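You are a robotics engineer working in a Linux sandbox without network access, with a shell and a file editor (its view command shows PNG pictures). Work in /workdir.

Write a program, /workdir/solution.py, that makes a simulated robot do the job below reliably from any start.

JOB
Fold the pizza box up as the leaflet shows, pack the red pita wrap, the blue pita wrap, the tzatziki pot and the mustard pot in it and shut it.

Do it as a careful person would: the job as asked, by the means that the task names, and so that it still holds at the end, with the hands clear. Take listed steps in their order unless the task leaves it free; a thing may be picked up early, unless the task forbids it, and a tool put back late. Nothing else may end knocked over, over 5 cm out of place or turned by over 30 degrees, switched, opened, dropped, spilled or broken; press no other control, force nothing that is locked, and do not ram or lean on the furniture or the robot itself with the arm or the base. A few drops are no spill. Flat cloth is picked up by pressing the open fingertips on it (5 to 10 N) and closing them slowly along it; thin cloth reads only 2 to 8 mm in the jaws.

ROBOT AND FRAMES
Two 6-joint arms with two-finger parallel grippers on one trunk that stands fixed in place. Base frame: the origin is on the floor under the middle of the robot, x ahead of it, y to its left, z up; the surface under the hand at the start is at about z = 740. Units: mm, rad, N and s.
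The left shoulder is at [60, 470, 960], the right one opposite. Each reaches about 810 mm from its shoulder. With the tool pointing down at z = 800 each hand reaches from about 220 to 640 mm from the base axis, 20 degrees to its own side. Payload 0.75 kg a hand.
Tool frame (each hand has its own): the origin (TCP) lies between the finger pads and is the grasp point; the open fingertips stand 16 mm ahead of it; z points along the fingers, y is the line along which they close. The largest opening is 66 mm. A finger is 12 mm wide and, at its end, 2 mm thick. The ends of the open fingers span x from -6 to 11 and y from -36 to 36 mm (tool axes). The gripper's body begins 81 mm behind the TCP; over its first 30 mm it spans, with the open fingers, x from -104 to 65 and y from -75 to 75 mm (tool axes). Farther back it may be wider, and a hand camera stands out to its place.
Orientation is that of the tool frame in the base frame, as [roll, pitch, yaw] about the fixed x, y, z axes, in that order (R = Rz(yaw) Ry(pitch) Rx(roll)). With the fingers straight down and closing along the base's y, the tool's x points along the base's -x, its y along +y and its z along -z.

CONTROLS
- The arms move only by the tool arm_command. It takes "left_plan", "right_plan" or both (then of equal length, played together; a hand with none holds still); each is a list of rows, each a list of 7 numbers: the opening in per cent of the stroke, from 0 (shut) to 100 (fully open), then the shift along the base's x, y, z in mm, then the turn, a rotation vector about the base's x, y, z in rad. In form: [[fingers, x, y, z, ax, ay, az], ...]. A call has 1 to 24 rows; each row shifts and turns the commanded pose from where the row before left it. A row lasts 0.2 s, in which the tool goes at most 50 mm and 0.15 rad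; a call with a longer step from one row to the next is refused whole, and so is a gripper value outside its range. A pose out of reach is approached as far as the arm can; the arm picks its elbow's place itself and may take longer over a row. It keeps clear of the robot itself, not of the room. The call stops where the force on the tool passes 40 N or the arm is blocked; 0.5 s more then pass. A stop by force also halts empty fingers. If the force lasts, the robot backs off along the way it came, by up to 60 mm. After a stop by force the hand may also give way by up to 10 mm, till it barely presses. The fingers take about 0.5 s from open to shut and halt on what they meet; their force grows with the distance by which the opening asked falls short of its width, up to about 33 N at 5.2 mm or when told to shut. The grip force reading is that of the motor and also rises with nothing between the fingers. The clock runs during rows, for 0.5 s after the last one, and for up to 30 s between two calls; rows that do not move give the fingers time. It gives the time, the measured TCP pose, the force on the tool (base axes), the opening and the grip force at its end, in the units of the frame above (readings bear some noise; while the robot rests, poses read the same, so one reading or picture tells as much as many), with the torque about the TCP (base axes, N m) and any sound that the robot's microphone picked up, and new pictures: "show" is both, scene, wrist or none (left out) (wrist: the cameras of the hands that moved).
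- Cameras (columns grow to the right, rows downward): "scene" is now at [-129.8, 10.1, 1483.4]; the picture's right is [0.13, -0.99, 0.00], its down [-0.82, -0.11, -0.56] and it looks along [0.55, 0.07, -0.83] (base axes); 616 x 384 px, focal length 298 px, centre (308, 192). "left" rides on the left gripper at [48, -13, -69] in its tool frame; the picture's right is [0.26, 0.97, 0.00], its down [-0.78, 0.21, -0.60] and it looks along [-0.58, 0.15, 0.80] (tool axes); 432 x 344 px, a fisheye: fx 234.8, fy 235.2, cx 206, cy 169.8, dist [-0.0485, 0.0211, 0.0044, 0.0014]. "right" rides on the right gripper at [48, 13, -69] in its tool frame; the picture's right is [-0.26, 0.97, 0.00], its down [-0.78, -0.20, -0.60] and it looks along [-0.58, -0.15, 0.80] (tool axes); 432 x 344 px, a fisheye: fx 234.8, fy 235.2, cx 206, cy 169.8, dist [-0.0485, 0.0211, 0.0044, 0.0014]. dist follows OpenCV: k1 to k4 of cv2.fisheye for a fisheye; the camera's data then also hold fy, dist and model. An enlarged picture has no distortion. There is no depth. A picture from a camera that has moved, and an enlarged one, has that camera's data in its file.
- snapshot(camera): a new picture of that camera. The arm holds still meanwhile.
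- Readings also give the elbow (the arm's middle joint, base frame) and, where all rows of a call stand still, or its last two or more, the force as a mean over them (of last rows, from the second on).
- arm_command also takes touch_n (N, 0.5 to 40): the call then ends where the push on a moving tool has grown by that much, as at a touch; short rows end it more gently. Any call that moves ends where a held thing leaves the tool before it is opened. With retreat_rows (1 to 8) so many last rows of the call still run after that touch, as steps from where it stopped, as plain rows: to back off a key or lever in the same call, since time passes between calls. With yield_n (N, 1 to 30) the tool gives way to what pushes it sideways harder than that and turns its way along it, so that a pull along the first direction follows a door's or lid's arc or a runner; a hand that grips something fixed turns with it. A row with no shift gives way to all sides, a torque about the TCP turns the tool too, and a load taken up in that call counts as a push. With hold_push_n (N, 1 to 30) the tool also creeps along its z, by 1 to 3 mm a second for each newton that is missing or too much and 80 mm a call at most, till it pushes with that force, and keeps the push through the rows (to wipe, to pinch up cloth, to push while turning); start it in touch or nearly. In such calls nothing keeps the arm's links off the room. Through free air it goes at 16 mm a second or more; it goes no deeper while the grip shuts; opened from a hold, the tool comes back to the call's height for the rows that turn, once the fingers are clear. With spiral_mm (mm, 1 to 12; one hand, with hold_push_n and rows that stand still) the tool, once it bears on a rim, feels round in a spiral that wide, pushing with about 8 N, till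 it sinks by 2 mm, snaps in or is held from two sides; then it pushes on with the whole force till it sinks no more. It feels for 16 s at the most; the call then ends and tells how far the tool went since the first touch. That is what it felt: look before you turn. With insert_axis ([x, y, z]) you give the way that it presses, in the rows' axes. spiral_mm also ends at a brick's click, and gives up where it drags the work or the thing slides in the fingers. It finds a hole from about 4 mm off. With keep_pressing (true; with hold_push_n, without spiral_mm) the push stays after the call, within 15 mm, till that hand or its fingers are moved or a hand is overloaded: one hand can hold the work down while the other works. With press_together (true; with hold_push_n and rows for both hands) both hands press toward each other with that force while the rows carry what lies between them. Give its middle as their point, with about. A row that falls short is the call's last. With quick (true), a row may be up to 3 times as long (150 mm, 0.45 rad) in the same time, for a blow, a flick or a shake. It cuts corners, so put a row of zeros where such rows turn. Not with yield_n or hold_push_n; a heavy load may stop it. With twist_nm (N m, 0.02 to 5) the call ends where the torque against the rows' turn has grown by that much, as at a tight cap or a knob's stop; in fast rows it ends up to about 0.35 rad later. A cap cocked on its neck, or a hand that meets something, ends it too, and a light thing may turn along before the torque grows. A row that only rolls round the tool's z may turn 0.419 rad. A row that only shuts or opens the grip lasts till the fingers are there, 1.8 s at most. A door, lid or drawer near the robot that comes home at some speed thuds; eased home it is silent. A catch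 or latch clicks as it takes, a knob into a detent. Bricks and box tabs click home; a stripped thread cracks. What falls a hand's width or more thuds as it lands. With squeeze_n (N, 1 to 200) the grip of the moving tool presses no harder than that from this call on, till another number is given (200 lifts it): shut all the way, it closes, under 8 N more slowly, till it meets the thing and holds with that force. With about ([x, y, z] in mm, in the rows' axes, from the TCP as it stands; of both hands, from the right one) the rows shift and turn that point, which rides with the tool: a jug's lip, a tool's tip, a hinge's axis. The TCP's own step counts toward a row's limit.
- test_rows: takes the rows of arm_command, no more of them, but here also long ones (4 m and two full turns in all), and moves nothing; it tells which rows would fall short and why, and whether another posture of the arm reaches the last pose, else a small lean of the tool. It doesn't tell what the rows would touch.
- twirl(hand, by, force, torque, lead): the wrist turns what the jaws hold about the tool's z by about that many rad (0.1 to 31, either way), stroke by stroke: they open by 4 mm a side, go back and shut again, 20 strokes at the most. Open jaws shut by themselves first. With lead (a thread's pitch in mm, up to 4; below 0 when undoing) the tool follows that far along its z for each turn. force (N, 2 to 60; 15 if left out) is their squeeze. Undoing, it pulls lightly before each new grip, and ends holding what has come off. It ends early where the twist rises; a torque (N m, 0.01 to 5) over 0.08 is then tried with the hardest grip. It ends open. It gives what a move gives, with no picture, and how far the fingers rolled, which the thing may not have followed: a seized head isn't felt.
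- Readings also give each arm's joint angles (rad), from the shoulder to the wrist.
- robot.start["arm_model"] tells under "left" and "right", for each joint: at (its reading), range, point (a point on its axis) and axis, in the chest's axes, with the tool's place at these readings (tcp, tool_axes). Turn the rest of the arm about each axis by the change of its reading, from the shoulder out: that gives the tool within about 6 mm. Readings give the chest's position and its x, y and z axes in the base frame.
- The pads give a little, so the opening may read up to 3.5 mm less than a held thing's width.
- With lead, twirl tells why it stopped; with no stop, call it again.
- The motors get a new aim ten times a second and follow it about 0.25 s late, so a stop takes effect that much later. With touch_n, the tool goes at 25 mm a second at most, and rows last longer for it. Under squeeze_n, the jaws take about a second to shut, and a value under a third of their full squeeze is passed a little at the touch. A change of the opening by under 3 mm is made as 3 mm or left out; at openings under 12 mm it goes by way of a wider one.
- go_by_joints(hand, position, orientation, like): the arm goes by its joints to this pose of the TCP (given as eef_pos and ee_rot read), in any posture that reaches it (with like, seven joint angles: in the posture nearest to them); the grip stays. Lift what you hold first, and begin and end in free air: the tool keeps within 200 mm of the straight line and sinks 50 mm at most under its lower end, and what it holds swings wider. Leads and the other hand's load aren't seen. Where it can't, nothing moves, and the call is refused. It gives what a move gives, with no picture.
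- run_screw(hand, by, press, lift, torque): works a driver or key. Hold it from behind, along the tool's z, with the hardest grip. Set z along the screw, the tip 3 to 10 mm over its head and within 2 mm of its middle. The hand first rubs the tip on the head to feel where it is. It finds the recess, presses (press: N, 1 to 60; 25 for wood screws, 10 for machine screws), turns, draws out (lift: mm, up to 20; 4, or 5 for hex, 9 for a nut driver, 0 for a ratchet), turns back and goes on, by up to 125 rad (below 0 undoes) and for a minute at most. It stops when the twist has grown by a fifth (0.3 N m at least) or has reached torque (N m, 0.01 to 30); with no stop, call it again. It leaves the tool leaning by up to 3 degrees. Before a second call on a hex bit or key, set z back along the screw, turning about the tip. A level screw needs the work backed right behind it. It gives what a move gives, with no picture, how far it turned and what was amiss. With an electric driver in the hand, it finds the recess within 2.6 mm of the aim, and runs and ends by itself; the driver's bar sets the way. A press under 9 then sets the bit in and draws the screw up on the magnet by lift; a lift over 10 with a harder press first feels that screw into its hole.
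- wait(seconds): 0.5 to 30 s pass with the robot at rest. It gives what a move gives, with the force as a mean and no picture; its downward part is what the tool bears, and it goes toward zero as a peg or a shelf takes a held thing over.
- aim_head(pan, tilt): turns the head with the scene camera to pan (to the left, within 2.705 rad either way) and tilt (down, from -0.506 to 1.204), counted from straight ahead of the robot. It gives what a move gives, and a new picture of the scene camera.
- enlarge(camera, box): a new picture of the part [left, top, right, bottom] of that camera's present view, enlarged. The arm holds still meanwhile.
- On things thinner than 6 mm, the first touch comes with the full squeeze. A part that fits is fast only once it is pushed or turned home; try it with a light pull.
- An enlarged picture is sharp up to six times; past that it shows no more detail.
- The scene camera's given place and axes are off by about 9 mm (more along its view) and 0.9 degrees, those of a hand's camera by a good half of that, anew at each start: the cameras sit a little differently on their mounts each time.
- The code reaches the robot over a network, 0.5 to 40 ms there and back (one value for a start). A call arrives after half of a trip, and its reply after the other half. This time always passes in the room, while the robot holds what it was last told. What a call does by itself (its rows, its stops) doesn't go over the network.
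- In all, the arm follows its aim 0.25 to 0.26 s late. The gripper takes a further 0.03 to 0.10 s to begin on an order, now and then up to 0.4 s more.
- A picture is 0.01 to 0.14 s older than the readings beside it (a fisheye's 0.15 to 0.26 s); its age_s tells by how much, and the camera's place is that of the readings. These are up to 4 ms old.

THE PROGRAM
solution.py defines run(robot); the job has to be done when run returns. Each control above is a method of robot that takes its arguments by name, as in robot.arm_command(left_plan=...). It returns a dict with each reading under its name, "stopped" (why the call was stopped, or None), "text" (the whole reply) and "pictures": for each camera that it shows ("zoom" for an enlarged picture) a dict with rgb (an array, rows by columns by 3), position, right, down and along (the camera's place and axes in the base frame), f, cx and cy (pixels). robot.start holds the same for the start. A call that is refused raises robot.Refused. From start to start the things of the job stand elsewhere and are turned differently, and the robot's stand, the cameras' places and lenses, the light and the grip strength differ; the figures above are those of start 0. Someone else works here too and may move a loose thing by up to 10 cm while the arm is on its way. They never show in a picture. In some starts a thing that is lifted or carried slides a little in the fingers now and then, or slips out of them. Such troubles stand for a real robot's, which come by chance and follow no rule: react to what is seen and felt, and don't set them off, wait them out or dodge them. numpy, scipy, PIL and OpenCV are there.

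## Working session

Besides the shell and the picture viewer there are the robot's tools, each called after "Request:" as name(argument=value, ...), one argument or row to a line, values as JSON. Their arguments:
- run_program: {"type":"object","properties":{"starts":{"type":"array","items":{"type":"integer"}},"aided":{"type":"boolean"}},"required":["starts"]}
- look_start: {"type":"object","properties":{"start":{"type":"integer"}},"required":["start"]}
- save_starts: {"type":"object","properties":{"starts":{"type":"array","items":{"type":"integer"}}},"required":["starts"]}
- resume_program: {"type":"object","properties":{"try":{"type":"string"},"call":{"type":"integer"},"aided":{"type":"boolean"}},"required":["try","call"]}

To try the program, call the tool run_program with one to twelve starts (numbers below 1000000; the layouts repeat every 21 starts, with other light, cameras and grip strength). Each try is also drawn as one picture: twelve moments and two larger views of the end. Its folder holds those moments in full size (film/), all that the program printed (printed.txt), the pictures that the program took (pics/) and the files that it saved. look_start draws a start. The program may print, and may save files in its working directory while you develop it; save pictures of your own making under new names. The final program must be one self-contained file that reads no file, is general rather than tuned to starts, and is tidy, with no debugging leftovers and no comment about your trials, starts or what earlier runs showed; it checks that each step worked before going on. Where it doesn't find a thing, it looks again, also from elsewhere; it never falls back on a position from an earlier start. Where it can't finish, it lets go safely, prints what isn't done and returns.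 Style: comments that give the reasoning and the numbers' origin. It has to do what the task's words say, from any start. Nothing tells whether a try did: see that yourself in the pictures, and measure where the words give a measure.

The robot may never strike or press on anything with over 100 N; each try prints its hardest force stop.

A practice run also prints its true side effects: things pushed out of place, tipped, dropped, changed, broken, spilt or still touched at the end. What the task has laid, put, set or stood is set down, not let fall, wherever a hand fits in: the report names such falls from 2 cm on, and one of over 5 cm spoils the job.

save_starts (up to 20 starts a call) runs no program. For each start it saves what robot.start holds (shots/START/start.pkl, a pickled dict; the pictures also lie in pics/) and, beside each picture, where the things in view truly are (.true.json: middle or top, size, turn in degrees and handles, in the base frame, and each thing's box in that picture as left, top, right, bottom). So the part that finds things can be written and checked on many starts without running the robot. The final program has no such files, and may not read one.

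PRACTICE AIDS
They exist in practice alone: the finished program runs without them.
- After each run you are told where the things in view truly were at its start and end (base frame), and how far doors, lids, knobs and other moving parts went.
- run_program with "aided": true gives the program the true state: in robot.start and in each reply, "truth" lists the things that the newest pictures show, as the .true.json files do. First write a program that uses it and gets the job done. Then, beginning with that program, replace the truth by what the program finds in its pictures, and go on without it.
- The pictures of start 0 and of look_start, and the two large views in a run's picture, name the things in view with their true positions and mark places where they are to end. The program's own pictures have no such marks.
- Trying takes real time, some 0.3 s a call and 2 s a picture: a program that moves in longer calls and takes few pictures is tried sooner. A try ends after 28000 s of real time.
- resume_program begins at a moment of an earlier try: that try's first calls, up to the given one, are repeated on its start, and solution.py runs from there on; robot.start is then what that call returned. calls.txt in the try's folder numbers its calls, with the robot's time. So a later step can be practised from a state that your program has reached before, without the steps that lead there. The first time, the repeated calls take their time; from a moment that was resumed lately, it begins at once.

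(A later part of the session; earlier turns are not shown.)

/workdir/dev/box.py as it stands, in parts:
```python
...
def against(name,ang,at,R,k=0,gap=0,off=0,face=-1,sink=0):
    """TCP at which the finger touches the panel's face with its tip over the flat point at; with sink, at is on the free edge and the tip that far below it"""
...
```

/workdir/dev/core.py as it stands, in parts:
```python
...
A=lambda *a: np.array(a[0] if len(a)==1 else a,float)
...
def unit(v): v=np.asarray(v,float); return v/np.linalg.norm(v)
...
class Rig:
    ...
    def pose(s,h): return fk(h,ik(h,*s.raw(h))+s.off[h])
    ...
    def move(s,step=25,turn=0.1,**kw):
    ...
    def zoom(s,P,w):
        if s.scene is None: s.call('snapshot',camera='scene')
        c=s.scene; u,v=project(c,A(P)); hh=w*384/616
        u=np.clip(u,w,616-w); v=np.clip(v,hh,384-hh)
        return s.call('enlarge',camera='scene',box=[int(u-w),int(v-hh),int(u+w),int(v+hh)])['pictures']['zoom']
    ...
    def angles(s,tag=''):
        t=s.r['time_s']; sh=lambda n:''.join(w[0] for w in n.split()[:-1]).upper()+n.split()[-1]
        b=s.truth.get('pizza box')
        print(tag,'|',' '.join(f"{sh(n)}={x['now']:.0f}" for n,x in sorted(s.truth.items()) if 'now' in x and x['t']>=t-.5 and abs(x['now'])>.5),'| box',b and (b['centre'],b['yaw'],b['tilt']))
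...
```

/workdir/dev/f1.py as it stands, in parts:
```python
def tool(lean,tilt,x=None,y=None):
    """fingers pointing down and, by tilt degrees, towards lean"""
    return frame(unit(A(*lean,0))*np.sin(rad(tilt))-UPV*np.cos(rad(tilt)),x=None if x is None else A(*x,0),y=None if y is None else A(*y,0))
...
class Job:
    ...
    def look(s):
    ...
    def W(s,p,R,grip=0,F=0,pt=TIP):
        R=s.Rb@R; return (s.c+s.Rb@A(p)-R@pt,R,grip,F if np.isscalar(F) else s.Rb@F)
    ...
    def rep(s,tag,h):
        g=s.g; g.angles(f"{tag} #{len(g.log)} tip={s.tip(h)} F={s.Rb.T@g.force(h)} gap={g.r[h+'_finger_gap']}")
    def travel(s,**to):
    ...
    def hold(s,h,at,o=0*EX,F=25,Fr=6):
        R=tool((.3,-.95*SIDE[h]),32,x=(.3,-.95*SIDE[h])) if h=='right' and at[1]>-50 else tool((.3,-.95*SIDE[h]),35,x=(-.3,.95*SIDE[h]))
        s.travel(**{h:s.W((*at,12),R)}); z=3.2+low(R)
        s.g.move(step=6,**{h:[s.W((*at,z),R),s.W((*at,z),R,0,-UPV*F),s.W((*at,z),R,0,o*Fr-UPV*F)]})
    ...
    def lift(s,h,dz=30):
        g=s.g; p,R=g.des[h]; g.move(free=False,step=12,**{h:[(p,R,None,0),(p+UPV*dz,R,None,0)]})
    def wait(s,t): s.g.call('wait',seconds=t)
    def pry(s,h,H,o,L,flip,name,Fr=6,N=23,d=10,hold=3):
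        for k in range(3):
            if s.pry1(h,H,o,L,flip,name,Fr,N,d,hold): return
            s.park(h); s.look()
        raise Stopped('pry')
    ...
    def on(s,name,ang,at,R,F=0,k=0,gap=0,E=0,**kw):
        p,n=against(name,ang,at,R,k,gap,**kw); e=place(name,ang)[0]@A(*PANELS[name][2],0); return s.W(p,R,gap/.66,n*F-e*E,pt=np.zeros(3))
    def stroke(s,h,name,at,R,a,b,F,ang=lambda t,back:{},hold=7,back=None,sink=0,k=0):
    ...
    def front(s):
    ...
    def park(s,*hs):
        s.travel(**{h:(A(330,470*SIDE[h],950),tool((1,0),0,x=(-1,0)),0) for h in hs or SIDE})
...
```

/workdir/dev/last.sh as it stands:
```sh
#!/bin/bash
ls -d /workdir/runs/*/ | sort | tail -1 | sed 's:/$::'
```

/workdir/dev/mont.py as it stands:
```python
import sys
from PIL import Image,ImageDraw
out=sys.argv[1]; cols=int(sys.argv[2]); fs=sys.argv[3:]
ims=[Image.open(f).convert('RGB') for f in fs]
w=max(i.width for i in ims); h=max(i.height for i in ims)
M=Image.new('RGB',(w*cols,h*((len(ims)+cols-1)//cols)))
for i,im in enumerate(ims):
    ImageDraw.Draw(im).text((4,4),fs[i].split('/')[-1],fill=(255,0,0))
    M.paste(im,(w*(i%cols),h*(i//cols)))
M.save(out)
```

```bash
cd /workdir && cat dev/box.py dev/f1.py dev/j.py; cat dev/res.sh dev/mk.sh
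```

```text
UPV=A(0,0,1); EX=A(1,0,0); EY=A(0,1,0); TIP=A(2,0,16); CARD=3.2
def _both(half): return half+[(-x,y) for x,y in half[::-1]]
PANELS={'base':(None,(0,0),(0,1),_both([(100,105),(100,-105)])),
 'front wall':('base',(0,106.5),(0,1),_both([(103,157.3),(103,108)])),
 'wall top':('front wall',(0,155.7),(0,1),_both([(99.6,162.4),(99.8,157.3)])),
 'inner wall':('wall top',(0,162.4),(0,1),_both([(40,211),(41,214),(73,214),(74,211),(96.5,211),(99.6,162.4)])),
 'back wall':('base',(0,-106.5),(0,-1),_both([(103,-108),(103,-157.3)])),
 'lid':('back wall',(0,-155.6),(0,-1),_both([(98.3,-157.3),(98.3,-360.3)])),
 'lid flap':('lid',(0,-358.6),(0,-1),_both([(91.5,-360.3),(80.5,-400.5)]))}
for _n,_s in (('left',1),('right',-1)):
    _m=lambda P:[(_s*x,y) for x,y in P][::_s]
    PANELS[_n+' side']=('base',(_s*101.5,0),(_s,0),_m([(151.2,105),(151.2,-105),(103,-105),(103,105)]))
    PANELS[_n+' front ear']=(_n+' side',(_s*127,103.3),(0,1),_m([(105,164.5),(140.5,164.5),(149.7,144),(149.7,105),(104.7,105)]))
    PANELS[_n+' back ear']=(_n+' side',(_s*127,-103.3),(0,-1),_m([(149.7,-105),(149.7,-141),(140.5,-161),(104.5,-161),(104.7,-105)]))
    PANELS[_n+' lid wing']=('lid',(_s*97,-270),(_s,0),_m([(98.3,-163),(108,-167),(119,-178),(129,-193),(136.7,-208),(136.7,-337.5),(98.3,-352)]))
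def place(name,ang):
    parent,H,o,_=PANELS[name]
    if parent is None: return np.eye(3),np.zeros(3)
    R0,t0=place(parent,ang); H=A(*H,CARD/2); R=rexp(np.cross(A(*o,0),UPV)*rad(ang.get(name,0)))
    return R0@R,R0@(H-R@H)+t0
def finger(k=0,gap=0):
    """points on the edges of the shut pair of fingers (k=0) or of one finger, in tool axes"""
    s=np.arange(0,60,1.5); t=2+.39*s
    ys=(-t,t) if k==0 else (k*gap/2+0*t,k*(gap/2+t))
    return np.vstack([np.c_[2+a*(5+.3*s),y,16-s] for a in (-1,0,1) for y in ys])
def against(name,ang,at,R,k=0,gap=0,off=0,face=-1,sink=0):
    """TCP at which the finger touches the panel's face with its tip over the flat point at; with sink, at is on the free edge and the tip that far below it"""
    Rp,t=place(name,ang); poly=A(PANELS[name][3]); pts=finger(k,gap)@R.T; n=Rp[:,2]*-face
    p=Rp@A(*at,CARD*(face>0))+t-R@A(2,k*gap/2,16)
    if sink:
        sink=min(sink,(p+pts)[:,2].min()-3); p=p+R[:,2]*sink/-R[2,2]; q=Rp@A(*at,0)+t; o=unit(n*A(1,1,0))
        p=p-o*((pts+p-q)[np.abs((pts+p-q)[:,2])<2]@o).max()
    f=(pts+p-t)@Rp; m=((f[:,:2]>poly.min(0)-.1)&(f[:,:2]<poly.max(0)+.1)).all(1)
    if m.any():
        d=(f[m,2].max() if face<0 else CARD-f[m,2].min()); p=p-n*(max(d,0) if sink else d)
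    return p-n*off,n
def tool(lean,tilt,x=None,y=None):
    """fingers pointing down and, by tilt degrees, towards lean"""
    return frame(unit(A(*lean,0))*np.sin(rad(tilt))-UPV*np.cos(rad(tilt)),x=None if x is None else A(*x,0),y=None if y is None else A(*y,0))
def halfw(R,o,s): return abs(R[:,0]@o)*(5+.30*s)+abs(R[:,1]@o)*(2+.39*s)
def low(R): return 5*abs(R[2,0])+2*abs(R[2,1])
VERB=1
class Job:
    def __init__(s,g): s.g=g; s.c=None
    def look(s):
        s.g.zoom(A(420,60,740),125); t=s.g.log[-1]['r']['truth']; d={x['name']:x for x in t}
        s.c,s.Rb=true_box(t)
        for x in t:
            if 'axis' in x and x['name'].split('box ')[1] in ('front wall','back wall','lid'):
                a=A(x['axis']); a*=np.sign(a@s.Rb[:,0]); y=np.arctan2(a[1],a[0])
                if 'pizza box lid' not in d or abs(d['pizza box lid']['centre'][2]-741)>=2: s.Rb=Rz((y+rad(d['pizza box']['yaw']-180+360*(d['pizza box']['yaw']<0)))/2)
                break
        if VERB>1: s.g.angles('look')
    def W(s,p,R,grip=0,F=0,pt=TIP):
        R=s.Rb@R; return (s.c+s.Rb@A(p)-R@pt,R,grip,F if np.isscalar(F) else s.Rb@F)
    def tip(s,h,pt=TIP):
        p,R=s.g.pose(h); return s.Rb.T@(p+R@pt-s.c)
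    def rep(s,tag,h):
        g=s.g; g.angles(f"{tag} #{len(g.log)} tip={s.tip(h)} F={s.Rb.T@g.force(h)} gap={g.r[h+'_finger_gap']}")
    def travel(s,**to):
        g=s.g; P={}
        for h,(p,R,grip,*_) in to.items():
            p0,R0=g.des[h]; zs=870; a=A(*p0[:2],max(p0[2],zs)); b=A(*p[:2],max(p[2]+30,zs))
            qa,qb=ik(h,a,R0),ik(h,b,R); n=int(max(np.abs(qa-qb).max()/.12,np.linalg.norm(a-b)/35))+1
            P[h]=[(a,R0,None,0)]+[(*fk(h,qa+(qb-qa)*k/n),grip,0) for k in range(1,n+1)]+[(p+UPV*d,R,grip,0) for d in (26,20,15)]
        g.move(step=42,turn=.14,**P); e=[g.pose(h)[0]-g.des[h][0] for h in to]; g.trim(*to)
        g.move(step=4,**{h:to[h][:3] for h in to}); e2=[g.pose(h)[0]-g.des[h][0] for h in to]; g.trim(*to)
        if VERB and np.abs(e2).max()>2: print('   travel',*e,*e2)
    def hold(s,h,at,o=0*EX,F=25,Fr=6):
        R=tool((.3,-.95*SIDE[h]),32,x=(.3,-.95*SIDE[h])) if h=='right' and at[1]>-50 else tool((.3,-.95*SIDE[h]),35,x=(-.3,.95*SIDE[h]))
        s.travel(**{h:s.W((*at,12),R)}); z=3.2+low(R)
        s.g.move(step=6,**{h:[s.W((*at,z),R),s.W((*at,z),R,0,-UPV*F),s.W((*at,z),R,0,o*Fr-UPV*F)]})
    def drag(s,to,yaw=0,F=7):
        g=s.g; at={'left':A(0,70,3.2),'right':A(30,-250,3.2)}
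        R={h:tool((.6,-.8*SIDE[h]),20,x=(-.6,.8*SIDE[h])) for h in SIDE}
        c0=s.c; y0=np.arctan2(s.Rb[1,0],s.Rb[0,0]); c1=A(*to,740)
        P=lambda h,k,dz,F:(c0+(c1-c0)*k+Rz(y0+(yaw-y0)*k)@at[h]+UPV*(dz+low(R[h]))-R[h]@TIP,R[h],0,F)
        s.travel(**{h:P(h,0,10,0) for h in SIDE})
        g.move(step=4,**{h:[P(h,0,-2,0),P(h,0,-2,F),P(h,0,-2,F)] for h in SIDE})
        g.move(step=6,**{h:[P(h,k,-2,F) for k in np.linspace(0,1,6)[1:]]+[P(h,1,-2,F)] for h in SIDE})
        for h in SIDE: print('drag',g.pose(h)[0]-g.des[h][0],g.force(h))
        g.move(step=12,**{h:[P(h,1,0,0),P(h,1,30,0)] for h in SIDE})
    def lift(s,h,dz=30):
        g=s.g; p,R=g.des[h]; g.move(free=False,step=12,**{h:[(p,R,None,0),(p+UPV*dz,R,None,0)]})
    def wait(s,t): s.g.call('wait',seconds=t)
    def pry(s,h,H,o,L,flip,name,Fr=6,N=23,d=10,hold=3):
        for k in range(3):
            if s.pry1(h,H,o,L,flip,name,Fr,N,d,hold): return
            s.park(h); s.look()
        raise Stopped('pry')
    def pry1(s,h,H,o,L,flip,name,Fr,N,d,hold):
        """H on the hinge line at table height; flip=+1: tool y points outward"""
        g=s.g; G=L+d; gap=lambda:g.r[h+'_finger_gap']; z0=2.4; log=name+':'
        def P(phi,gp=G,z=0,F=0,grip=None,Fr=0,out=0):
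            phi=rad(phi); e=o*np.cos(phi)+UPV*np.sin(phi); R=frame(o*np.sin(phi)-UPV*np.cos(phi),y=flip*e)
            return s.W(H+o*(out-d)+UPV*(z+z0),R,gp/.66 if grip is None else grip,-UPV*F-o*Fr,pt=A(2,-flip*gp/2,16))
        tip=lambda k:s.tip(h,A(2,k*flip*gap()/2,16))-H
        th=lambda:g.truth[name]['now'] if g.truth[name]['t']>=g.r['time_s']-.5 else -99
        s.travel(**{h:P(-6,z=9,out=7)})
        g.move(step=3,**{h:[P(-6,z=3.4,out=7),P(-6,z=3.4,F=14,out=7)]}); zo=tip(1)[2]
        g.move(step=3,turn=.03,**{h:[P(f,F=14,out=7) for f in (-2.5,0,0)]}); zi=tip(-1)[2]; z0=zi
        f0=deg(np.arcsin((zo-zi)/G))-.1; log+=f' zo={zo:.1f} zi={zi:.1f} out={tip(1)@o-L:.1f}'
        g.move(step=2,turn=.03,**{h:[P(f0-2,z=2,F=4,out=7),P(f0-2,z=2,F=4,out=-2,Fr=2)]})
        for i in range(3):
            e=tip(1)@o-L; log+=f' {e:.1f}/{tip(1)[2]-zo:.1f}'
            if e<-.5: break
            g.move(step=2,**{h:[P(f0-2,z=2,F=4,out=-2,Fr=4+2*i)]})
        shut=(G-22)/.66; slid=tip(1)@o-L
        for level,(S,a,n) in enumerate(((11,22,9),(8,38,16))):
            Q=lambda f,gp=G,F=N,grip=shut,Fr=Fr:P(f,gp,0,F,grip,Fr,slid)
            if level: f0+=1; g.move(turn=.06,**{h:[Q(f0,wide,12,None,0),Q(f0,wide,N,None,0)]})
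            else: g.move(turn=.02,**{h:[P(f0-2,z=2,F=12,out=slid,Fr=3),Q(f0,G,N,None)]})
            g.move(step=2,squeeze_n=S,**{h:[Q(f0)]*4})
            for i in range(5):
                g0=gap(); s.wait(.5)
                if g0-gap()<.3: break
            log+=f' | seat d={-tip(-1)@o:.0f} g={gap()}'
            for i in range(4):
                eo,ei=tip(1)[2]-zo,tip(-1)[2]-zi; log+=f' {eo:.1f}/{ei:.1f}'
                if level or (eo<.15 and ei<.25): break
                f0-=np.clip(deg((eo-ei)/G)*1.3,-.7,.7); g.move(**{h:[Q(f0)]*2})
            g.move(turn=.07,show='wrist',**{h:[Q(f,G-level*f/6) for f in np.linspace(f0,a,n+1)[1:]]}); log+=f' [{a}: {th():.0f} g={gap()} d={-tip(-1)@o:.0f} F={np.linalg.norm(g.force(h)):.0f}]'
            ok=gap()>G-20
            if ok: s.wait(hold)
            wide=min(66,G+6)
            g.move(show='wrist',**{h:[Q(a,gp,12,None,0) for gp in [*np.arange(gap()+4,wide-2,5),wide]]}); log+=f' rest {th():.0f}'
            if not ok: break
        g.move(show='wrist',squeeze_n=200,**{h:[P(a,66,0,0),P(a,66,10,0),P(a*.6,66,50,0)]}); print(log,th(),g.truth['pizza box']['centre'])
        return ok
    def on(s,name,ang,at,R,F=0,k=0,gap=0,E=0,**kw):
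        p,n=against(name,ang,at,R,k,gap,**kw); e=place(name,ang)[0]@A(*PANELS[name][2],0); return s.W(p,R,gap/.66,n*F-e*E,pt=np.zeros(3))
    def stroke(s,h,name,at,R,a,b,F,ang=lambda t,back:{},hold=7,back=None,sink=0,k=0):
        g=s.g; gap=60*abs(k); P=lambda th,F=0,E=0,b=0:s.on(name,{**ang(th,b),name:th},at,R,F,k,gap,E=E,sink=sink)
        p,n=against(name,{**ang(a,0),name:a},at,R,k,gap,sink=sink); p0=s.W(p-unit(n*A(1,1,0))*10,R,gap/.66,pt=np.zeros(3))
        s.travel(**{h:p0})
        g.move(step=6,show='wrist',**{h:[P(t,F*np.interp(t,(a,a+20,b),(.3,.7,1)),np.interp(t,(50,70),(F,0)) if sink else 0) for t in [*range(a,b,6),b]]}); s.rep('fold',h)
        for i in range(2):
            e=g.des[h][0]-g.pose(h)[0]; n=unit(g.ff[h]); lag=e@n
            if lag<1.5: break
            g.move(show='wrist',**{h:(None,None,None,g.ff[h]+n*min(4,lag*.9))}); s.rep(f' more {lag:.1f}',h)
        s.wait(hold)
        g.move(step=8,show='wrist',**{h:[P(t,b=1) for t in range(b,back or int(b*.45),-12)]}); s.rep('back',h)
        s.lift(h,60)
    def sides(s,pry=1):
        for n,sg,Y,d in (('right side',-1,0,10),('left side',1,45,8))*pry:
            s.pry('left',A(sg*101.5,Y,0),sg*EX,49.7,1,n,d=d); s.park('left'); s.look()
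        s.hold('right',(0,-90),F=24,Fr=0); s.look()
        for n,sg,tilt in (('right side',-1,0),('left side',1,15)):
            s.stroke('left',n,(sg*151.2,50),tool((0,-1),tilt,y=(-1,0)),22,147,5,sink=15,k=-sg); s.look()
    def ears(s):
        ang=lambda t,back:dict.fromkeys(('left side','right side'),np.interp(t,(80,130),(88,76)) if back else np.interp(t,(25,80),(90,74)))
        for n,sg in (('right',-1),('left',1)):
            s.stroke('left',n+' front ear',(sg*128,143),tool((.7,-.7),10,x=(-.7,.7)),-10,130,1.5,ang)
        s.lift('right'); s.park('right'); s.hold("left",(0,65),F=20,Fr=0); s.look()
        for n,sg in (('right',-1),('left',1)):
            s.stroke('right',n+' back ear',(sg*128,-141),tool((.7,.7),(14,38)[sg>0],x=(-.7,-.7)),-8,152,1.5,ang)
        s.lift('left'); s.park(); s.look()
    def front(s):
        g=s.g; h='left'
        s.pry(h,A(0,162.4,0),EY,48.6,1,'inner wall',d=13); s.park(h); s.look(); s.hold('right',(0,-30),F=24,Fr=0); s.look()
        def G(f,t,gap,lower=0):
            Rp,p=place('inner wall',{'front wall':f,'wall top':t*.4,'inner wall':t*.6}); R=frame(-Rp[:,1],y=-Rp[:,2])
            return s.W(Rp@A(0,196,CARD/2)+p,R,gap/.66,pt=A(2,lower*(gap/2-CARD/2),16))
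        R=frame((0,-1,-1),y=(0,1,-1)); L=lambda Y,z:s.W((0,Y,z),R,26/.66,pt=A(2,13,16))
        s.travel(**{h:L(222,4)}); g.move(step=4,show='wrist',**{h:[L(199,3.5)]}); s.rep('under',h)
        g.move(step=4,show='wrist',**{h:[L(199,10),L(196,18),G(0,45,26,1)]}); s.rep('up',h)
        g.move(step=4,show='wrist',**{h:[G(0,45,gp,1) for gp in (20,14,8)]+[G(0,45,0)]*3}); s.rep('grip',h)
        g.move(step=6,turn=.06,show='wrist',**{h:[G(f,np.interp(f,(0,60,94),(45,20,10)),0) for f in range(4,95,6)]}); s.rep('raised',h)
        s.wait(7)
        g.move(step=6,turn=.06,show='wrist',**{h:[G(f,10,0) for f in range(88,55,-6)]+[G(58,10,20)]*3}); s.rep('back',h)
        p,R=g.des[h]; g.move(step=10,show='wrist',**{h:(p-R[:,2]*40,R,None)}); s.rep('off',h); s.lift(h,40)
    def roll(s):
        g=s.g; h='left'; s.look()
        def P(f,t,gap=None,F=0,off=0,tilt=0):
            ang={'front wall':f,'wall top':t/2,'inner wall':t/2}; R=tool((0,-1),tilt,y=(0,1))
            if gap is None: gap=110-(against('inner wall',ang,(0,198),R,-1,0)[0]+R@TIP)[1]
            return s.on('inner wall',ang,(0,198),R,F,-1,gap,off=off)
        s.travel(**{h:P(53,10,50,0,12,20)})
        g.move(step=5,show='wrist',**{h:[P(53+37*k,10+25*k,50,3*k,0,20) for k in np.linspace(0,1,9)]}); s.rep('wall',h)
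        g.move(step=5,show='wrist',**{h:[P(90,t,50,6,0,np.interp(t,(35,90),(20,0))) for t in range(42,106,7)]}); s.rep('flat',h)
        g.move(step=5,show='wrist',**{h:[P(90,t,None,(6,3)[t>130]) for t in (112,120,128,136,143,150)]}); s.rep('down',h)
        e=P(90,180); e=(*e[:2],0,0)
        r=g.move(step=5,show='wrist',**{h:[P(90,t,None) for t in (157,164,171)]+[e]*4}); s.rep('pinch',h); print([l for l in r['text'].split('\n') if 'sound' in l or 'click' in l])
        s.wait(2); g.move(show='wrist',**{h:[(*e[:2],40,0)]*3}); s.rep('open',h); s.lift(h,60); s.lift('right'); s.park(); s.look()
    def park(s,*hs):
        s.travel(**{h:(A(330,470*SIDE[h],950),tool((1,0),0,x=(-1,0)),0) for h in hs or SIDE})
def run(robot):
    g=Rig(robot,OFF4); j=Job(g)
    try: job(g,j)
    finally: g.save()
def job(g,j):
    j.park(); j.look(); j.front(); g.zoom(j.c+A(0,0,20),60); j.roll(); g.zoom(j.c+A(0,0,20),60); g.angles()
#!/bin/bash
# prints the last run's log and puts its last n zooms in v/a.png
cd /workdir; d=$(dev/last.sh); echo $d; cat $d/out.txt; n=${1:-1}
python3 dev/mont.py v/a.png $(( n>1 ? 2 : 1 )) $(ls $d/pics/*zoom.png | tail -$n); date +%T
#!/bin/bash
cd /workdir; cat "${@/#/dev/}" > solution.py; python3 -m py_compile solution.py
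```

Request:
resume_program(
  try="045_start4",
  call=120,
  aided=true,
)

```text
start 4: the program crashed; ended at 396 s after 49 calls; force stops 1, the hardest at 42 N; side effects: pita box is still touched; pita box inner is still touched; picture: runs/046_start4/film.png
truly, at the start (base frame, mm): pizza box middle [421.0, 130.0, 741.0], turned 180.0 degrees; red pita wrap middle [511.0, 491.0, 757.0], turned 43.0 degrees; pizza box inside top [421.0, 128.0, 743.0], turned 180.0 degrees; blue pita wrap middle [507.0, -371.0, 757.0], turned -161.0 degrees; tzatziki pot middle [343.0, 400.0, 756.0], turned -138.0 degrees; mustard pot middle [379.0, -352.0, 756.0], turned -132.0 degrees; pizza box right back ear middle [294.0, 0.0, 741.0], turned to 0.0 degrees (shut 90.0, open 0.0); pizza box back wall middle [420.0, -2.0, 741.0], turned to -0.0 degrees (shut 90.0, open 0.0); pizza box right lid wing middle [303.0, -130.0, 741.0], turned to 0.0 degrees (shut 90.0, open 0.0); pizza box lid middle [419.0, -128.0, 741.0], turned to 0.0 degrees (shut 90.0, open 0.0); pizza box right side middle [295.0, 130.0, 741.0], turned to 0.0 degrees (shut 90.0, open 0.0); pizza box left back ear middle [546.0, -2.0, 741.0], turned to 0.0 degrees (shut 90.0, open 0.0); pizza box left lid wing middle [536.0, -132.0, 741.0], turned to 0.0 degrees (shut 90.0, open 0.0); pizza box right front ear middle [296.0, 263.0, 741.0], turned to -0.0 degrees (shut 90.0, open 0.0); pizza box lid flap middle [418.0, -249.0, 741.0], turned to 0.0 degrees (shut 90.0, open 0.0); pizza box front wall middle [422.0, 261.0, 741.0], turned to -0.0 degrees (shut 90.0, open 0.0)
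truly, at the end (base frame, mm): pizza box middle [402.0, 134.0, 741.0], turned 179.0 degrees; red pita wrap middle [511.0, 491.0, 757.0], turned 43.0 degrees; pizza box inside top [402.0, 132.0, 743.0], turned 179.0 degrees; tzatziki pot middle [343.0, 400.0, 756.0], turned -138.0 degrees; mustard pot middle [379.0, -352.0, 756.0], turned -132.0 degrees; pizza box inner wall middle [403.0, 205.0, 797.0], turned to 23.0 degrees (shut 90.0, open 0.0); pizza box wall top middle [404.0, 232.0, 792.0], turned to 52.7 degrees (shut 90.0, open 0.0); pizza box front wall middle [404.0, 238.0, 766.0], turned to 96.8 degrees (shut 90.0, open 0.0); pizza box back wall middle [398.0, 3.0, 742.0], turned to 0.1 degrees (shut 90.0, open 0.0); pizza box left front ear middle [489.0, 216.0, 770.0], turned to 130.8 degrees (shut 90.0, open 0.0); pizza box right back ear middle [319.0, 34.0, 772.0], turned to 92.9 degrees (shut 90.0, open 0.0); pizza box right front ear middle [318.0, 220.0, 770.0], turned to 131.6 degrees (shut 90.0, open 0.0); pizza box right side middle [295.0, 137.0, 766.0], turned to 77.0 degrees (shut 90.0, open 0.0); pizza box left back ear middle [479.0, 26.0, 771.0], turned to 83.7 degrees (shut 90.0, open 0.0); pizza box left side middle [509.0, 132.0, 766.0], turned to 77.0 degrees (shut 90.0, open 0.0); pizza box lid middle [395.0, -123.0, 742.0], turned to -0.1 degrees (shut 90.0, open 0.0)
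truly, parts that move: pizza box right back ear turns from 90 (shut) to 0 (open) degrees: 0 at the start, 0 to 157.3 on the way, 92.9 at the end; pizza box back wall turns from 90 (shut) to 0 (open) degrees: -0 at the start, -0 to 0.5 on the way, 0.1 at the end; pizza box right lid wing turns from 90 (shut) to 0 (open) degrees: 0 at the start, 0 to 0.1 on the way, 0.1 at the end; pizza box lid turns from 90 (shut) to 0 (open) degrees: 0 at the start, -0.3 to 0 on the way, -0.1 at the end; pizza box right side turns from 90 (shut) to 0 (open) degrees: 0 at the start, 0 to 130.6 on the way, 77 at the end; pizza box left back ear turns from 90 (shut) to 0 (open) degrees: 0 at the start, 0 to 142.5 on the way, 83.7 at the end; pizza box left lid wing turns from 90 (shut) to 0 (open) degrees: 0 at the start, 0 to 0.5 on the way, 0.4 at the end; pizza box right front ear turns from 90 (shut) to 0 (open) degrees: -0 at the start, -0 to 141.6 on the way, 131.6 at the end
Traceback (most recent call last):
  File "solution.py", line 348, in run
    try: job(g,j)
         ~~~^^^^^
  File "solution.py", line 351, in job
    j.park(); j.look(); j.front(); g.zoom(j.c+A(0,0,20),60); j.roll(); g.zoom(j.c+A(0,0,20),60); g.angles()
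                                                             ~~~~~~^^
  File "solution.py", line 340, in roll
    g.move(step=5,show='wrist',**{h:[P(90,t,None,(6,3)[t>130]) for t in (112,120,128,136,143,150)]}); s.rep('down',h)
    ~~~~~~^^^^^^^^^^^^^^^^^^^^^^^^^^^^^^^^^^^^^^^^^^^^^^^^^^^^^^^^^^^^^^^^^^^^^^^^^^^^^^^^^^^^^^^^^^
  File "solution.py", line 126, in move
    raise Stopped(r['stopped'])
<run_path>.Stopped: stopped in row 7 (left hand): the force on the tool passed its limit at 42 N (the readings are from after the stop); the commanded pose is now the measured one
```

View /workdir/v/leaf.png

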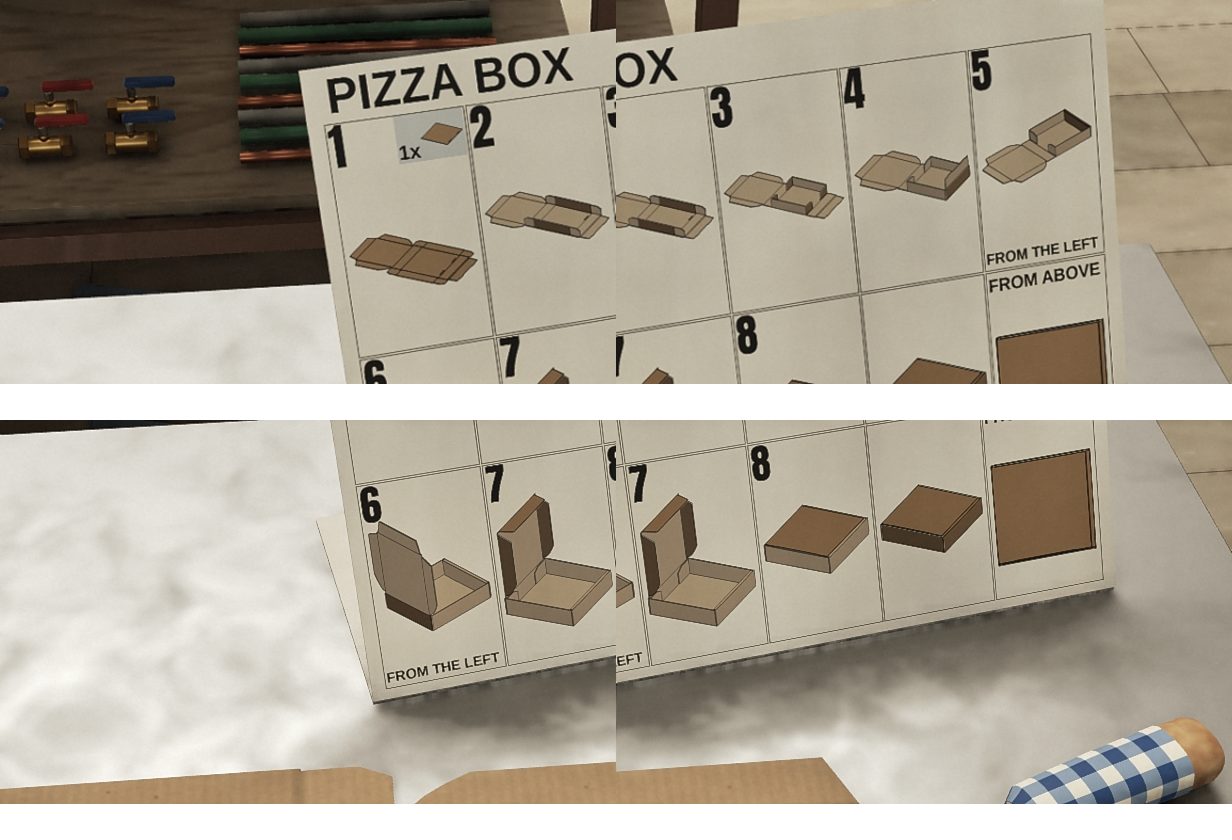

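```bash
cd /workdir && dev/res.sh 2; ls runs/046_start4/pics | tail -20
```

```text
/workdir/runs/046_start4
   travel [-1.1  2.7 -0.6] [-3.5  1.5 -1.8]
inner wall: zo=-0.7 zi=1.8 out=7.6 1.2/0.1 -4.0/0.2 | seat d=18 g=61.0 -0.2/0.0 [22: 15 g=59.0 d=18 F=22] rest -1 | seat d=17 g=60.6 0.7/-0.2 [38: 15 g=56.6 d=17 F=25] rest -1 -1.3 [402.0, 136.0, 742.0]
under #34 tip=[ -0.  190.4  12.8] F=[1.9 0.1 0.5] gap=25.9 | Iwall=-1 LBear=84 LFear=89 Lside=69 RBear=93 RFear=81 Rside=70 Wtop=14 | box ([402.0, 135.0, 741.0], 179.0, 0)
up #35 tip=[ -0.8 178.7  34.4] F=[ 4.3  3.1 -4.5] gap=26.2 | Fwall=8 Iwall=4 LBear=84 LFear=89 Lside=69 RBear=93 RFear=81 Rside=70 Wtop=22 | box ([402.0, 135.0, 741.0], 179.0, 0)
grip #36 tip=[ -1.4 182.2  29. ] F=[-4.  -5.5  1.2] gap=1.9 | Fwall=7 Iwall=9 LBear=84 LFear=89 Lside=69 RBear=93 RFear=81 Rside=70 Wtop=26 | box ([402.0, 135.0, 741.0], 179.0, 0)
raised #38 tip=[ -1.8 100.3  84.1] F=[-5.5  6.9 -5.8] gap=1.8 | Fwall=86 Iwall=1 LBear=84 LFear=89 Lside=69 RBear=93 RFear=88 Rside=70 Wtop=17 | box ([401.0, 135.0, 742.0], 179.0, 0)
back #40 tip=[ -1.9 150.   74.3] F=[ 3.4 -0.8 -0.1] gap=19.8 | Fwall=49 LBear=84 LFear=89 Lside=69 RBear=93 RFear=81 Rside=70 Wtop=13 | box ([401.0, 135.0, 741.0], 179.0, 0)
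off #41 tip=[ -0.8 164.4 116.7] F=[-0.4  1.4 -3.5] gap=19.8 | Fwall=49 LBear=84 LFear=89 Lside=69 RBear=93 RFear=81 Rside=70 Wtop=14 | box ([401.0, 135.0, 741.0], 179.0, 0)
wall #47 tip=[ -1.4 110.4  79. ] F=[-3.5  2.8  2.2] gap=49.8 | Fwall=93 Iwall=4 LBear=84 LFear=100 Lside=69 RBear=93 RFear=100 Rside=70 Wtop=22 | box ([401.0, 135.0, 741.0], 179.0, 0)
flat #48 tip=[-1.8 88.2 60.5] F=[-9.3  1.7 26.7] gap=49.4 | Fwall=98 Iwall=20 LBear=84 LFear=128 Lside=74 RBear=93 RFear=128 Rside=75 Wtop=50 | box ([401.0, 135.0, 741.0], 179.0, 0)
STOP stopped in row 7 (left hand): the force on the tool passed its limit at 42 N (the readings are from after the stop); the
00:43:57
194_left.json
194_left.png
195_left.json
195_left.png
197_left.json
197_left.png
200_left.json
200_left.png
201_left.json
201_left.png
203_zoom.json
203_zoom.png
204_zoom.json
204_zoom.png
207_left.json
207_left.png
208_left.json
208_left.png
209_left.json
209_left.png
```

View /workdir/runs/046_start4/film.png

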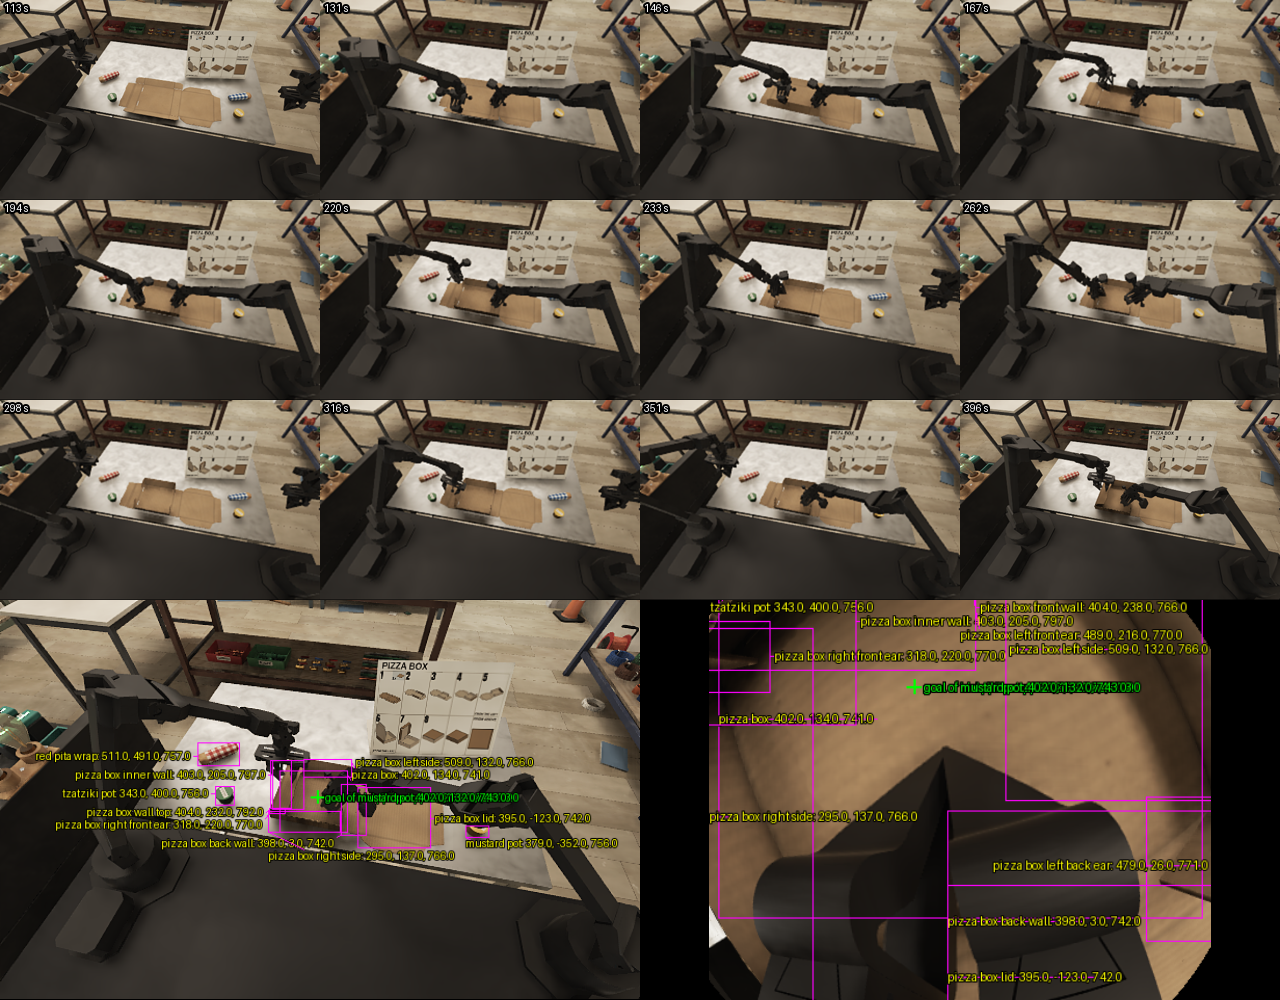

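```bash
cd /workdir && cat > dev/j.py <<'EOF'
def job(g,j):
    s=j; j.park(); j.look(); s.hold('right',(0,-90),F=24,Fr=0); s.look()
    h='left'; n='right side'; sg=-1; R=tool((0,-1),0,y=(-1,0)); at=(sg*151.2,50)
    P=lambda th,F=0,E=0:s.on(n,{n:th},at,R,F,-sg,60,E=E,sink=15)
    p,nn=against(n,{n:22},at,R,-sg,60,sink=15); s.travel(**{h:s.W(p-unit(nn*A(1,1,0))*10,R,60/.66,pt=np.zeros(3))})
    def up(a,b,F,first=0): g.move(step=6,show='wrist',**{h:[P(t,F*np.interp(t,(a,a+20,b),(.3,.7,1)),np.interp(t,(50,70),(F,0))) for t in [*range(a,b,6),b]]}); s.rep(f'fold {b} {F}',h)
    def down(b): g.move(step=8,show='wrist',**{h:[P(t) for t in range(b,56,-12)]}); s.rep('back',h)
    up(22,135,5); s.wait(7); down(135)
    up(60,135,5); s.wait(30); s.wait(30); g.move(show='wrist',**{h:P(135,5)}); s.rep('60s',h); down(135)
    for i in range(3): up(60,135,5); down(135)
    up(60,147,8)
    for b,F in ((152,14),(158,20),(165,26)):
        g.move(step=3,show='wrist',**{h:P(b,F)}); s.rep(f'more {b} {F}',h)
    s.wait(7); down(150)
EOF
dev/mk.sh core.py box.py f1.py j.py
```

```text
(no output)
```

Request:
resume_program(
  try="041_start4",
  call=57,
  aided=true,
)

```text
start 4: the program ran to its end; ended at 253 s after 31 calls; force stops 0; side effects: pita box is still touched; picture: runs/047_start4/film.png
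truly, at the start (base frame, mm): pizza box middle [421.0, 130.0, 741.0], turned 180.0 degrees; red pita wrap middle [511.0, 491.0, 757.0], turned 43.0 degrees; pizza box inside top [421.0, 128.0, 743.0], turned 180.0 degrees; blue pita wrap middle [507.0, -371.0, 757.0], turned -161.0 degrees; tzatziki pot middle [343.0, 400.0, 756.0], turned -138.0 degrees; mustard pot middle [379.0, -352.0, 756.0], turned -132.0 degrees; pizza box right back ear middle [294.0, 0.0, 741.0], turned to 0.0 degrees (shut 90.0, open 0.0); pizza box back wall middle [420.0, -2.0, 741.0], turned to -0.0 degrees (shut 90.0, open 0.0); pizza box right lid wing middle [303.0, -130.0, 741.0], turned to 0.0 degrees (shut 90.0, open 0.0); pizza box lid middle [419.0, -128.0, 741.0], turned to 0.0 degrees (shut 90.0, open 0.0); pizza box right side middle [295.0, 130.0, 741.0], turned to 0.0 degrees (shut 90.0, open 0.0); pizza box left back ear middle [546.0, -2.0, 741.0], turned to 0.0 degrees (shut 90.0, open 0.0); pizza box left lid wing middle [536.0, -132.0, 741.0], turned to 0.0 degrees (shut 90.0, open 0.0); pizza box right front ear middle [296.0, 263.0, 741.0], turned to -0.0 degrees (shut 90.0, open 0.0); pizza box lid flap middle [418.0, -249.0, 741.0], turned to 0.0 degrees (shut 90.0, open 0.0); pizza box front wall middle [422.0, 261.0, 741.0], turned to -0.0 degrees (shut 90.0, open 0.0)
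truly, at the end (base frame, mm): pizza box middle [408.0, 135.0, 741.0], turned 177.0 degrees; red pita wrap middle [511.0, 491.0, 757.0], turned 43.0 degrees; pizza box inside top [408.0, 133.0, 743.0], turned 177.0 degrees; blue pita wrap middle [507.0, -371.0, 757.0], turned -161.0 degrees; tzatziki pot middle [343.0, 400.0, 756.0], turned -138.0 degrees; mustard pot middle [379.0, -352.0, 756.0], turned -132.0 degrees; pizza box back wall middle [401.0, 4.0, 741.0], turned to 0.2 degrees (shut 90.0, open 0.0); pizza box right side middle [309.0, 140.0, 766.0], turned to 95.8 degrees (shut 90.0, open 0.0); pizza box right front ear middle [295.0, 265.0, 768.0], turned to -44.4 degrees (shut 90.0, open 0.0); pizza box right back ear middle [283.0, 19.0, 768.0], turned to -44.4 degrees (shut 90.0, open 0.0); pizza box front wall middle [415.0, 266.0, 742.0], turned to 0.1 degrees (shut 90.0, open 0.0); pizza box left back ear middle [525.0, -2.0, 751.0], turned to 0.0 degrees (shut 90.0, open 0.0); pizza box wall top middle [416.0, 294.0, 742.0], turned to -0.0 degrees (shut 90.0, open 0.0); pizza box lid middle [394.0, -122.0, 742.0], turned to -0.1 degrees (shut 90.0, open 0.0); pizza box left side middle [532.0, 129.0, 751.0], turned to 22.0 degrees (shut 90.0, open 0.0); pizza box inner wall middle [418.0, 321.0, 742.0], turned to -0.0 degrees (shut 90.0, open 0.0)
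truly, parts that move: pizza box right back ear turns from 90 (shut) to 0 (open) degrees: 0 at the start, -78.9 to 0 on the way, -44.4 at the end; pizza box back wall turns from 90 (shut) to 0 (open) degrees: -0 at the start, -0 to 0.2 on the way, 0.2 at the end; pizza box right lid wing turns from 90 (shut) to 0 (open) degrees: 0 at the start, 0 to 0.1 on the way, 0.1 at the end; pizza box lid turns from 90 (shut) to 0 (open) degrees: 0 at the start, -0.1 to 0 on the way, -0.1 at the end; pizza box right side turns from 90 (shut) to 0 (open) degrees: 0 at the start, 0 to 161.2 on the way, 95.8 at the end; pizza box left back ear turns from 90 (shut) to 0 (open) degrees: 0 at the start, 0 to 0 on the way, 0 at the end; pizza box left lid wing turns from 90 (shut) to 0 (open) degrees: 0 at the start, 0 to 0.5 on the way, 0.5 at the end; pizza box right front ear turns from 90 (shut) to 0 (open) degrees: -0 at the start, -78.9 to -0 on the way, -44.4 at the end
```

```bash
cd /workdir && cat $(dev/last.sh)/out.txt
```

```text
fold 135 5 #12 tip=[-47.9  50.7  27.5] F=[-9.5  4.9  4.2] gap=60.5 | Lside=22 Rside=124 | box ([407.0, 137.0, 741.0], 178.0, 0)
back #14 tip=[-94.9  49.3  28.8] F=[ 3.3 -3.9 -2.7] gap=59.5 | Lside=22 Rside=73 | box ([407.0, 136.0, 741.0], 178.0, 0)
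fold 135 5 #15 tip=[-44.9  48.2  30.3] F=[-6.1  3.5  5.1] gap=60.0 | Lside=22 Rside=125 | box ([407.0, 136.0, 741.0], 177.0, 0)
60s #18 tip=[-42.8  48.1  28.8] F=[ 0.3 -2.   1.8] gap=59.8 | Lside=22 Rside=129 | box ([408.0, 135.0, 741.0], 177.0, 0)
back #19 tip=[-95.1  49.2  29. ] F=[ 2.9 -3.7 -2.2] gap=59.5 | Lside=22 Rside=77 | box ([408.0, 135.0, 741.0], 177.0, 0)
fold 135 5 #20 tip=[-44.3  48.3  30.2] F=[-5.2  2.1  5.4] gap=60.0 | Lside=22 Rside=125 | box ([408.0, 135.0, 741.0], 177.0, 0)
back #21 tip=[-95.9  49.4  28.3] F=[ 3.7 -4.3 -3. ] gap=59.5 | Lside=22 Rside=77 | box ([408.0, 135.0, 741.0], 177.0, 0)
fold 135 5 #22 tip=[-45.2  48.2  30. ] F=[-6.6  1.1  4.5] gap=60.2 | Lside=22 Rside=124 | box ([408.0, 135.0, 741.0], 177.0, 0)
back #23 tip=[-95.1  49.1  28.6] F=[ 3.2 -3.5 -2.6] gap=59.5 | Lside=22 Rside=77 | box ([408.0, 135.0, 741.0], 177.0, 0)
fold 135 5 #24 tip=[-45.3  48.5  30.4] F=[-6.4  1.2  4.4] gap=60.2 | Lside=22 Rside=123 | box ([408.0, 135.0, 741.0], 177.0, 0)
back #25 tip=[-95.2  48.8  28.4] F=[ 2.9 -4.  -2.1] gap=59.5 | Lside=22 Rside=77 | box ([408.0, 135.0, 741.0], 177.0, 0)
fold 147 8 #26 tip=[-38.4  47.9  24.8] F=[-9.1  3.4  9.6] gap=60.5 | Lside=22 RBear=-4 RFear=-4 Rside=137 | box ([408.0, 135.0, 741.0], 177.0, 0)
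more 152 14 #27 tip=[-36.1  47.6  22.2] F=[-10.1   2.3  16.8] gap=60.6 | Lside=22 RBear=-17 RFear=-17 Rside=143 | box ([408.0, 135.0, 741.0], 177.0, 0)
more 158 20 #28 tip=[-33.8  47.9  19.6] F=[-11.5   2.9  23. ] gap=61.0 | Lside=22 RBear=-30 RFear=-30 Rside=148 | box ([408.0, 135.0, 741.0], 177.0, 0)
more 165 26 #29 tip=[-30.8  47.8  12.9] F=[-8.9  0.7 24.8] gap=60.5 | Lside=22 RBear=-75 RFear=-75 Rside=161 | box ([408.0, 135.0, 741.0], 177.0, 0)
back #31 tip=[-93.3  48.9  29.1] F=[ 3.6 -3.9 -3.6] gap=59.5 | Lside=22 RBear=-44 RFear=-44 Rside=96 | box ([408.0, 135.0, 741.0], 177.0, 0)
```

```bash
cd /workdir && python3 - <<'EOF'
s=open('dev/f1.py').read()
a=s.index("    def stroke("); b=s.index("    def front(")
s=s[:a]+'''    def stroke(s,h,name,at,R,a,b,F,ang=lambda t,back:{},hold=7,back=None,sink=0,k=0,Fmax=0,tol=1.5):
        g=s.g; gap=60*abs(k); P=lambda th,F=0,E=0,b=0:s.on(name,{**ang(th,b),name:th},at,R,F,k,gap,E=E,sink=sink)
        p,n=against(name,{**ang(a,0),name:a},at,R,k,gap,sink=sink); p0=s.W(p-unit(n*A(1,1,0))*10,R,gap/.66,pt=np.zeros(3))
        s.travel(**{h:p0})
        g.move(step=6,show='wrist',**{h:[P(t,F*np.interp(t,(a,a+20,b),(.3,.7,1)),np.interp(t,(50,70),(F,0)) if sink else 0) for t in [*range(a,b,6),b]]}); s.rep('fold',h)
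        for i in range(8):
            e=g.des[h][0]-g.pose(h)[0]; n=unit(g.ff[h]); lag=e@n; f=np.linalg.norm(g.ff[h])
            if lag<tol or f>=(Fmax or F+6): break
            g.move(show='wrist',**{h:[(None,None,None,g.ff[h]+n*np.clip(lag*1.2,2,6))]*2}); s.rep(f' more {lag:.1f} {f:.0f}',h)
        s.wait(hold)
        g.move(step=8,show='wrist',**{h:[P(t,b=1) for t in range(b,back or int(b*.45),-12)]}); s.rep('back',h)
        s.lift(h,60)
    def sides(s,pry=1):
        for n,sg,Y,d in (('right side',-1,0,10),('left side',1,45,8))*pry:
            s.pry('left',A(sg*101.5,Y,0),sg*EX,49.7,1,n,d=d); s.park('left'); s.look()
        s.hold('right',(0,-90),F=24,Fr=0); s.look()
        for n,sg,tilt in (('right side',-1,0),('left side',1,15)):
            s.stroke('left',n,(sg*151.2,50),tool((0,-1),tilt,y=(-1,0)),22,158,7,sink=15,k=-sg,Fmax=30,tol=.7,back=80); s.look()
    def ears(s):
        ang=lambda t,back:dict.fromkeys(('left side','right side'),np.interp(t,(80,130),(90,80)) if back else np.interp(t,(10,70),(94,80)))
        for n,sg in (('right',-1),('left',1)):
            s.stroke('left',n+' front ear',(sg*128,143),tool((.7,-.7),10,x=(-.7,.7)),-50,130,1.5,ang)
        s.lift('right'); s.park('right'); s.hold("left",(0,65),F=20,Fr=0); s.look()
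        for n,sg in (('right',-1),('left',1)):
            s.stroke('right',n+' back ear',(sg*128,-141),tool((.7,.7),(14,40)[sg>0],x=(-.7,-.7)),-50,152,1.5,ang)
        s.lift('left'); s.park(); s.look()
'''+s[b:]
open('dev/f1.py','w').write(s)
EOF
cat > dev/j.py <<'EOF'
def job(g,j):
    j.park(); j.look(); j.sides(0); g.zoom(j.c+A(0,0,20),60); j.ears(); g.zoom(j.c+A(0,0,20),60); g.angles()
EOF
dev/mk.sh core.py box.py f1.py j.py; cat dev/mock.py; python3 dev/mock.py | tail -20
```

```text
"""dry run of solution.py on a perfect fake robot: reach and hand-to-hand clearance"""
import sys; sys.path.insert(0,'/workdir/dev')
from coll import *
import types
src=open('/workdir/solution.py').read(); ns={'__name__':'core'}; exec(src,ns)
class G(ns['Rig']):
    def __init__(s):
        s.r={'time_s':0}; s.log=[]; s.truth={}; s.play={h:np.zeros(6) for h in SIDE}; s.ff={h:np.zeros(3) for h in SIDE}; s.cg={h:0 for h in SIDE}; s.off={h:np.zeros(6) for h in SIDE}
        s.des={h:(A(330,470*SIDE[h],950),frame([0,0,-1],x=[-1,0,0])) for h in SIDE}; s.C=dict(s.des); s.worst=(99,)
    def pose(s,h): return s.des[h]
    def force(s,h): return s.ff[h]
    def call(s,*a,**k): return {'stopped':None,'text':''}
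    def zoom(s,*a): pass
    def angles(s,tag=''):
        print('   ',tag[:40],'clear',*s.worst); s.worst=(99,)
    def move(s,step=25,turn=.1,**kw):
        paths={h:(kw[h] if isinstance(kw[h],list) else [kw[h]]) for h in SIDE if h in kw}
        for i in range(max(map(len,paths.values()))):
            s.rows({h:[p[min(i,len(p)-1)]] for h,p in paths.items()},step,turn)
            s.worst=min(s.worst,clear(*[(*s.des[h],s.cg[h]*.66) for h in SIDE]))
        for h in paths: s.r[h+'_finger_gap']=s.cg[h]*.66; s.r[h+'_grip_force']=20
        return {'stopped':None,'text':''}
g=G(); j=ns['Job'](g)
def look(): j.c=A(405,138,740); j.Rb=np.eye(3)
j.look=look; j.pry=lambda *a,**k:True
ns['job'](g,j); g.angles('end')
    fold #0 tip=[-31.2  50.   19.6] F=[ 2.6  clear 43.5 cam d405
    back #0 tip=[-76.6  50.   36.1] F=[0. 0. clear 43.6 cam d405
    fold #0 tip=[31.7 46.  20.7] F=[-2.6  0. clear 49.4 cam d405
    back #0 tip=[76.6 46.  36.1] F=[0. 0. 0. clear 78.0 cam d405
    fold #0 tip=[-70.2  85.   34. ] F=[-0.9  clear 52.9 d405 d405
    back #0 tip=[-68.4 128.4  28.1] F=[0. 0. clear 52.9 d405 d405
    fold #0 tip=[71.5 83.4 33.8] F=[ 0.9 -1. clear 82.7 bar d405
    back #0 tip=[ 68.8 129.5  28.1] F=[0. 0. clear 82.7 bar d405
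    fold #0 tip=[-77.3 -76.2  32.8] F=[-1.3  clear 32.8 d405 d405
    back #0 tip=[ -66.4 -121.5   28.1] F=[0. clear 32.8 d405 d405
    fold #0 tip=[ 84.1 -72.5  31.6] F=[ 1.3  clear 70.9 d405 d405
    back #0 tip=[  65.6 -116.7   28.1] F=[0. clear 81.4 d405 bar
     clear 99
    end clear 99
```

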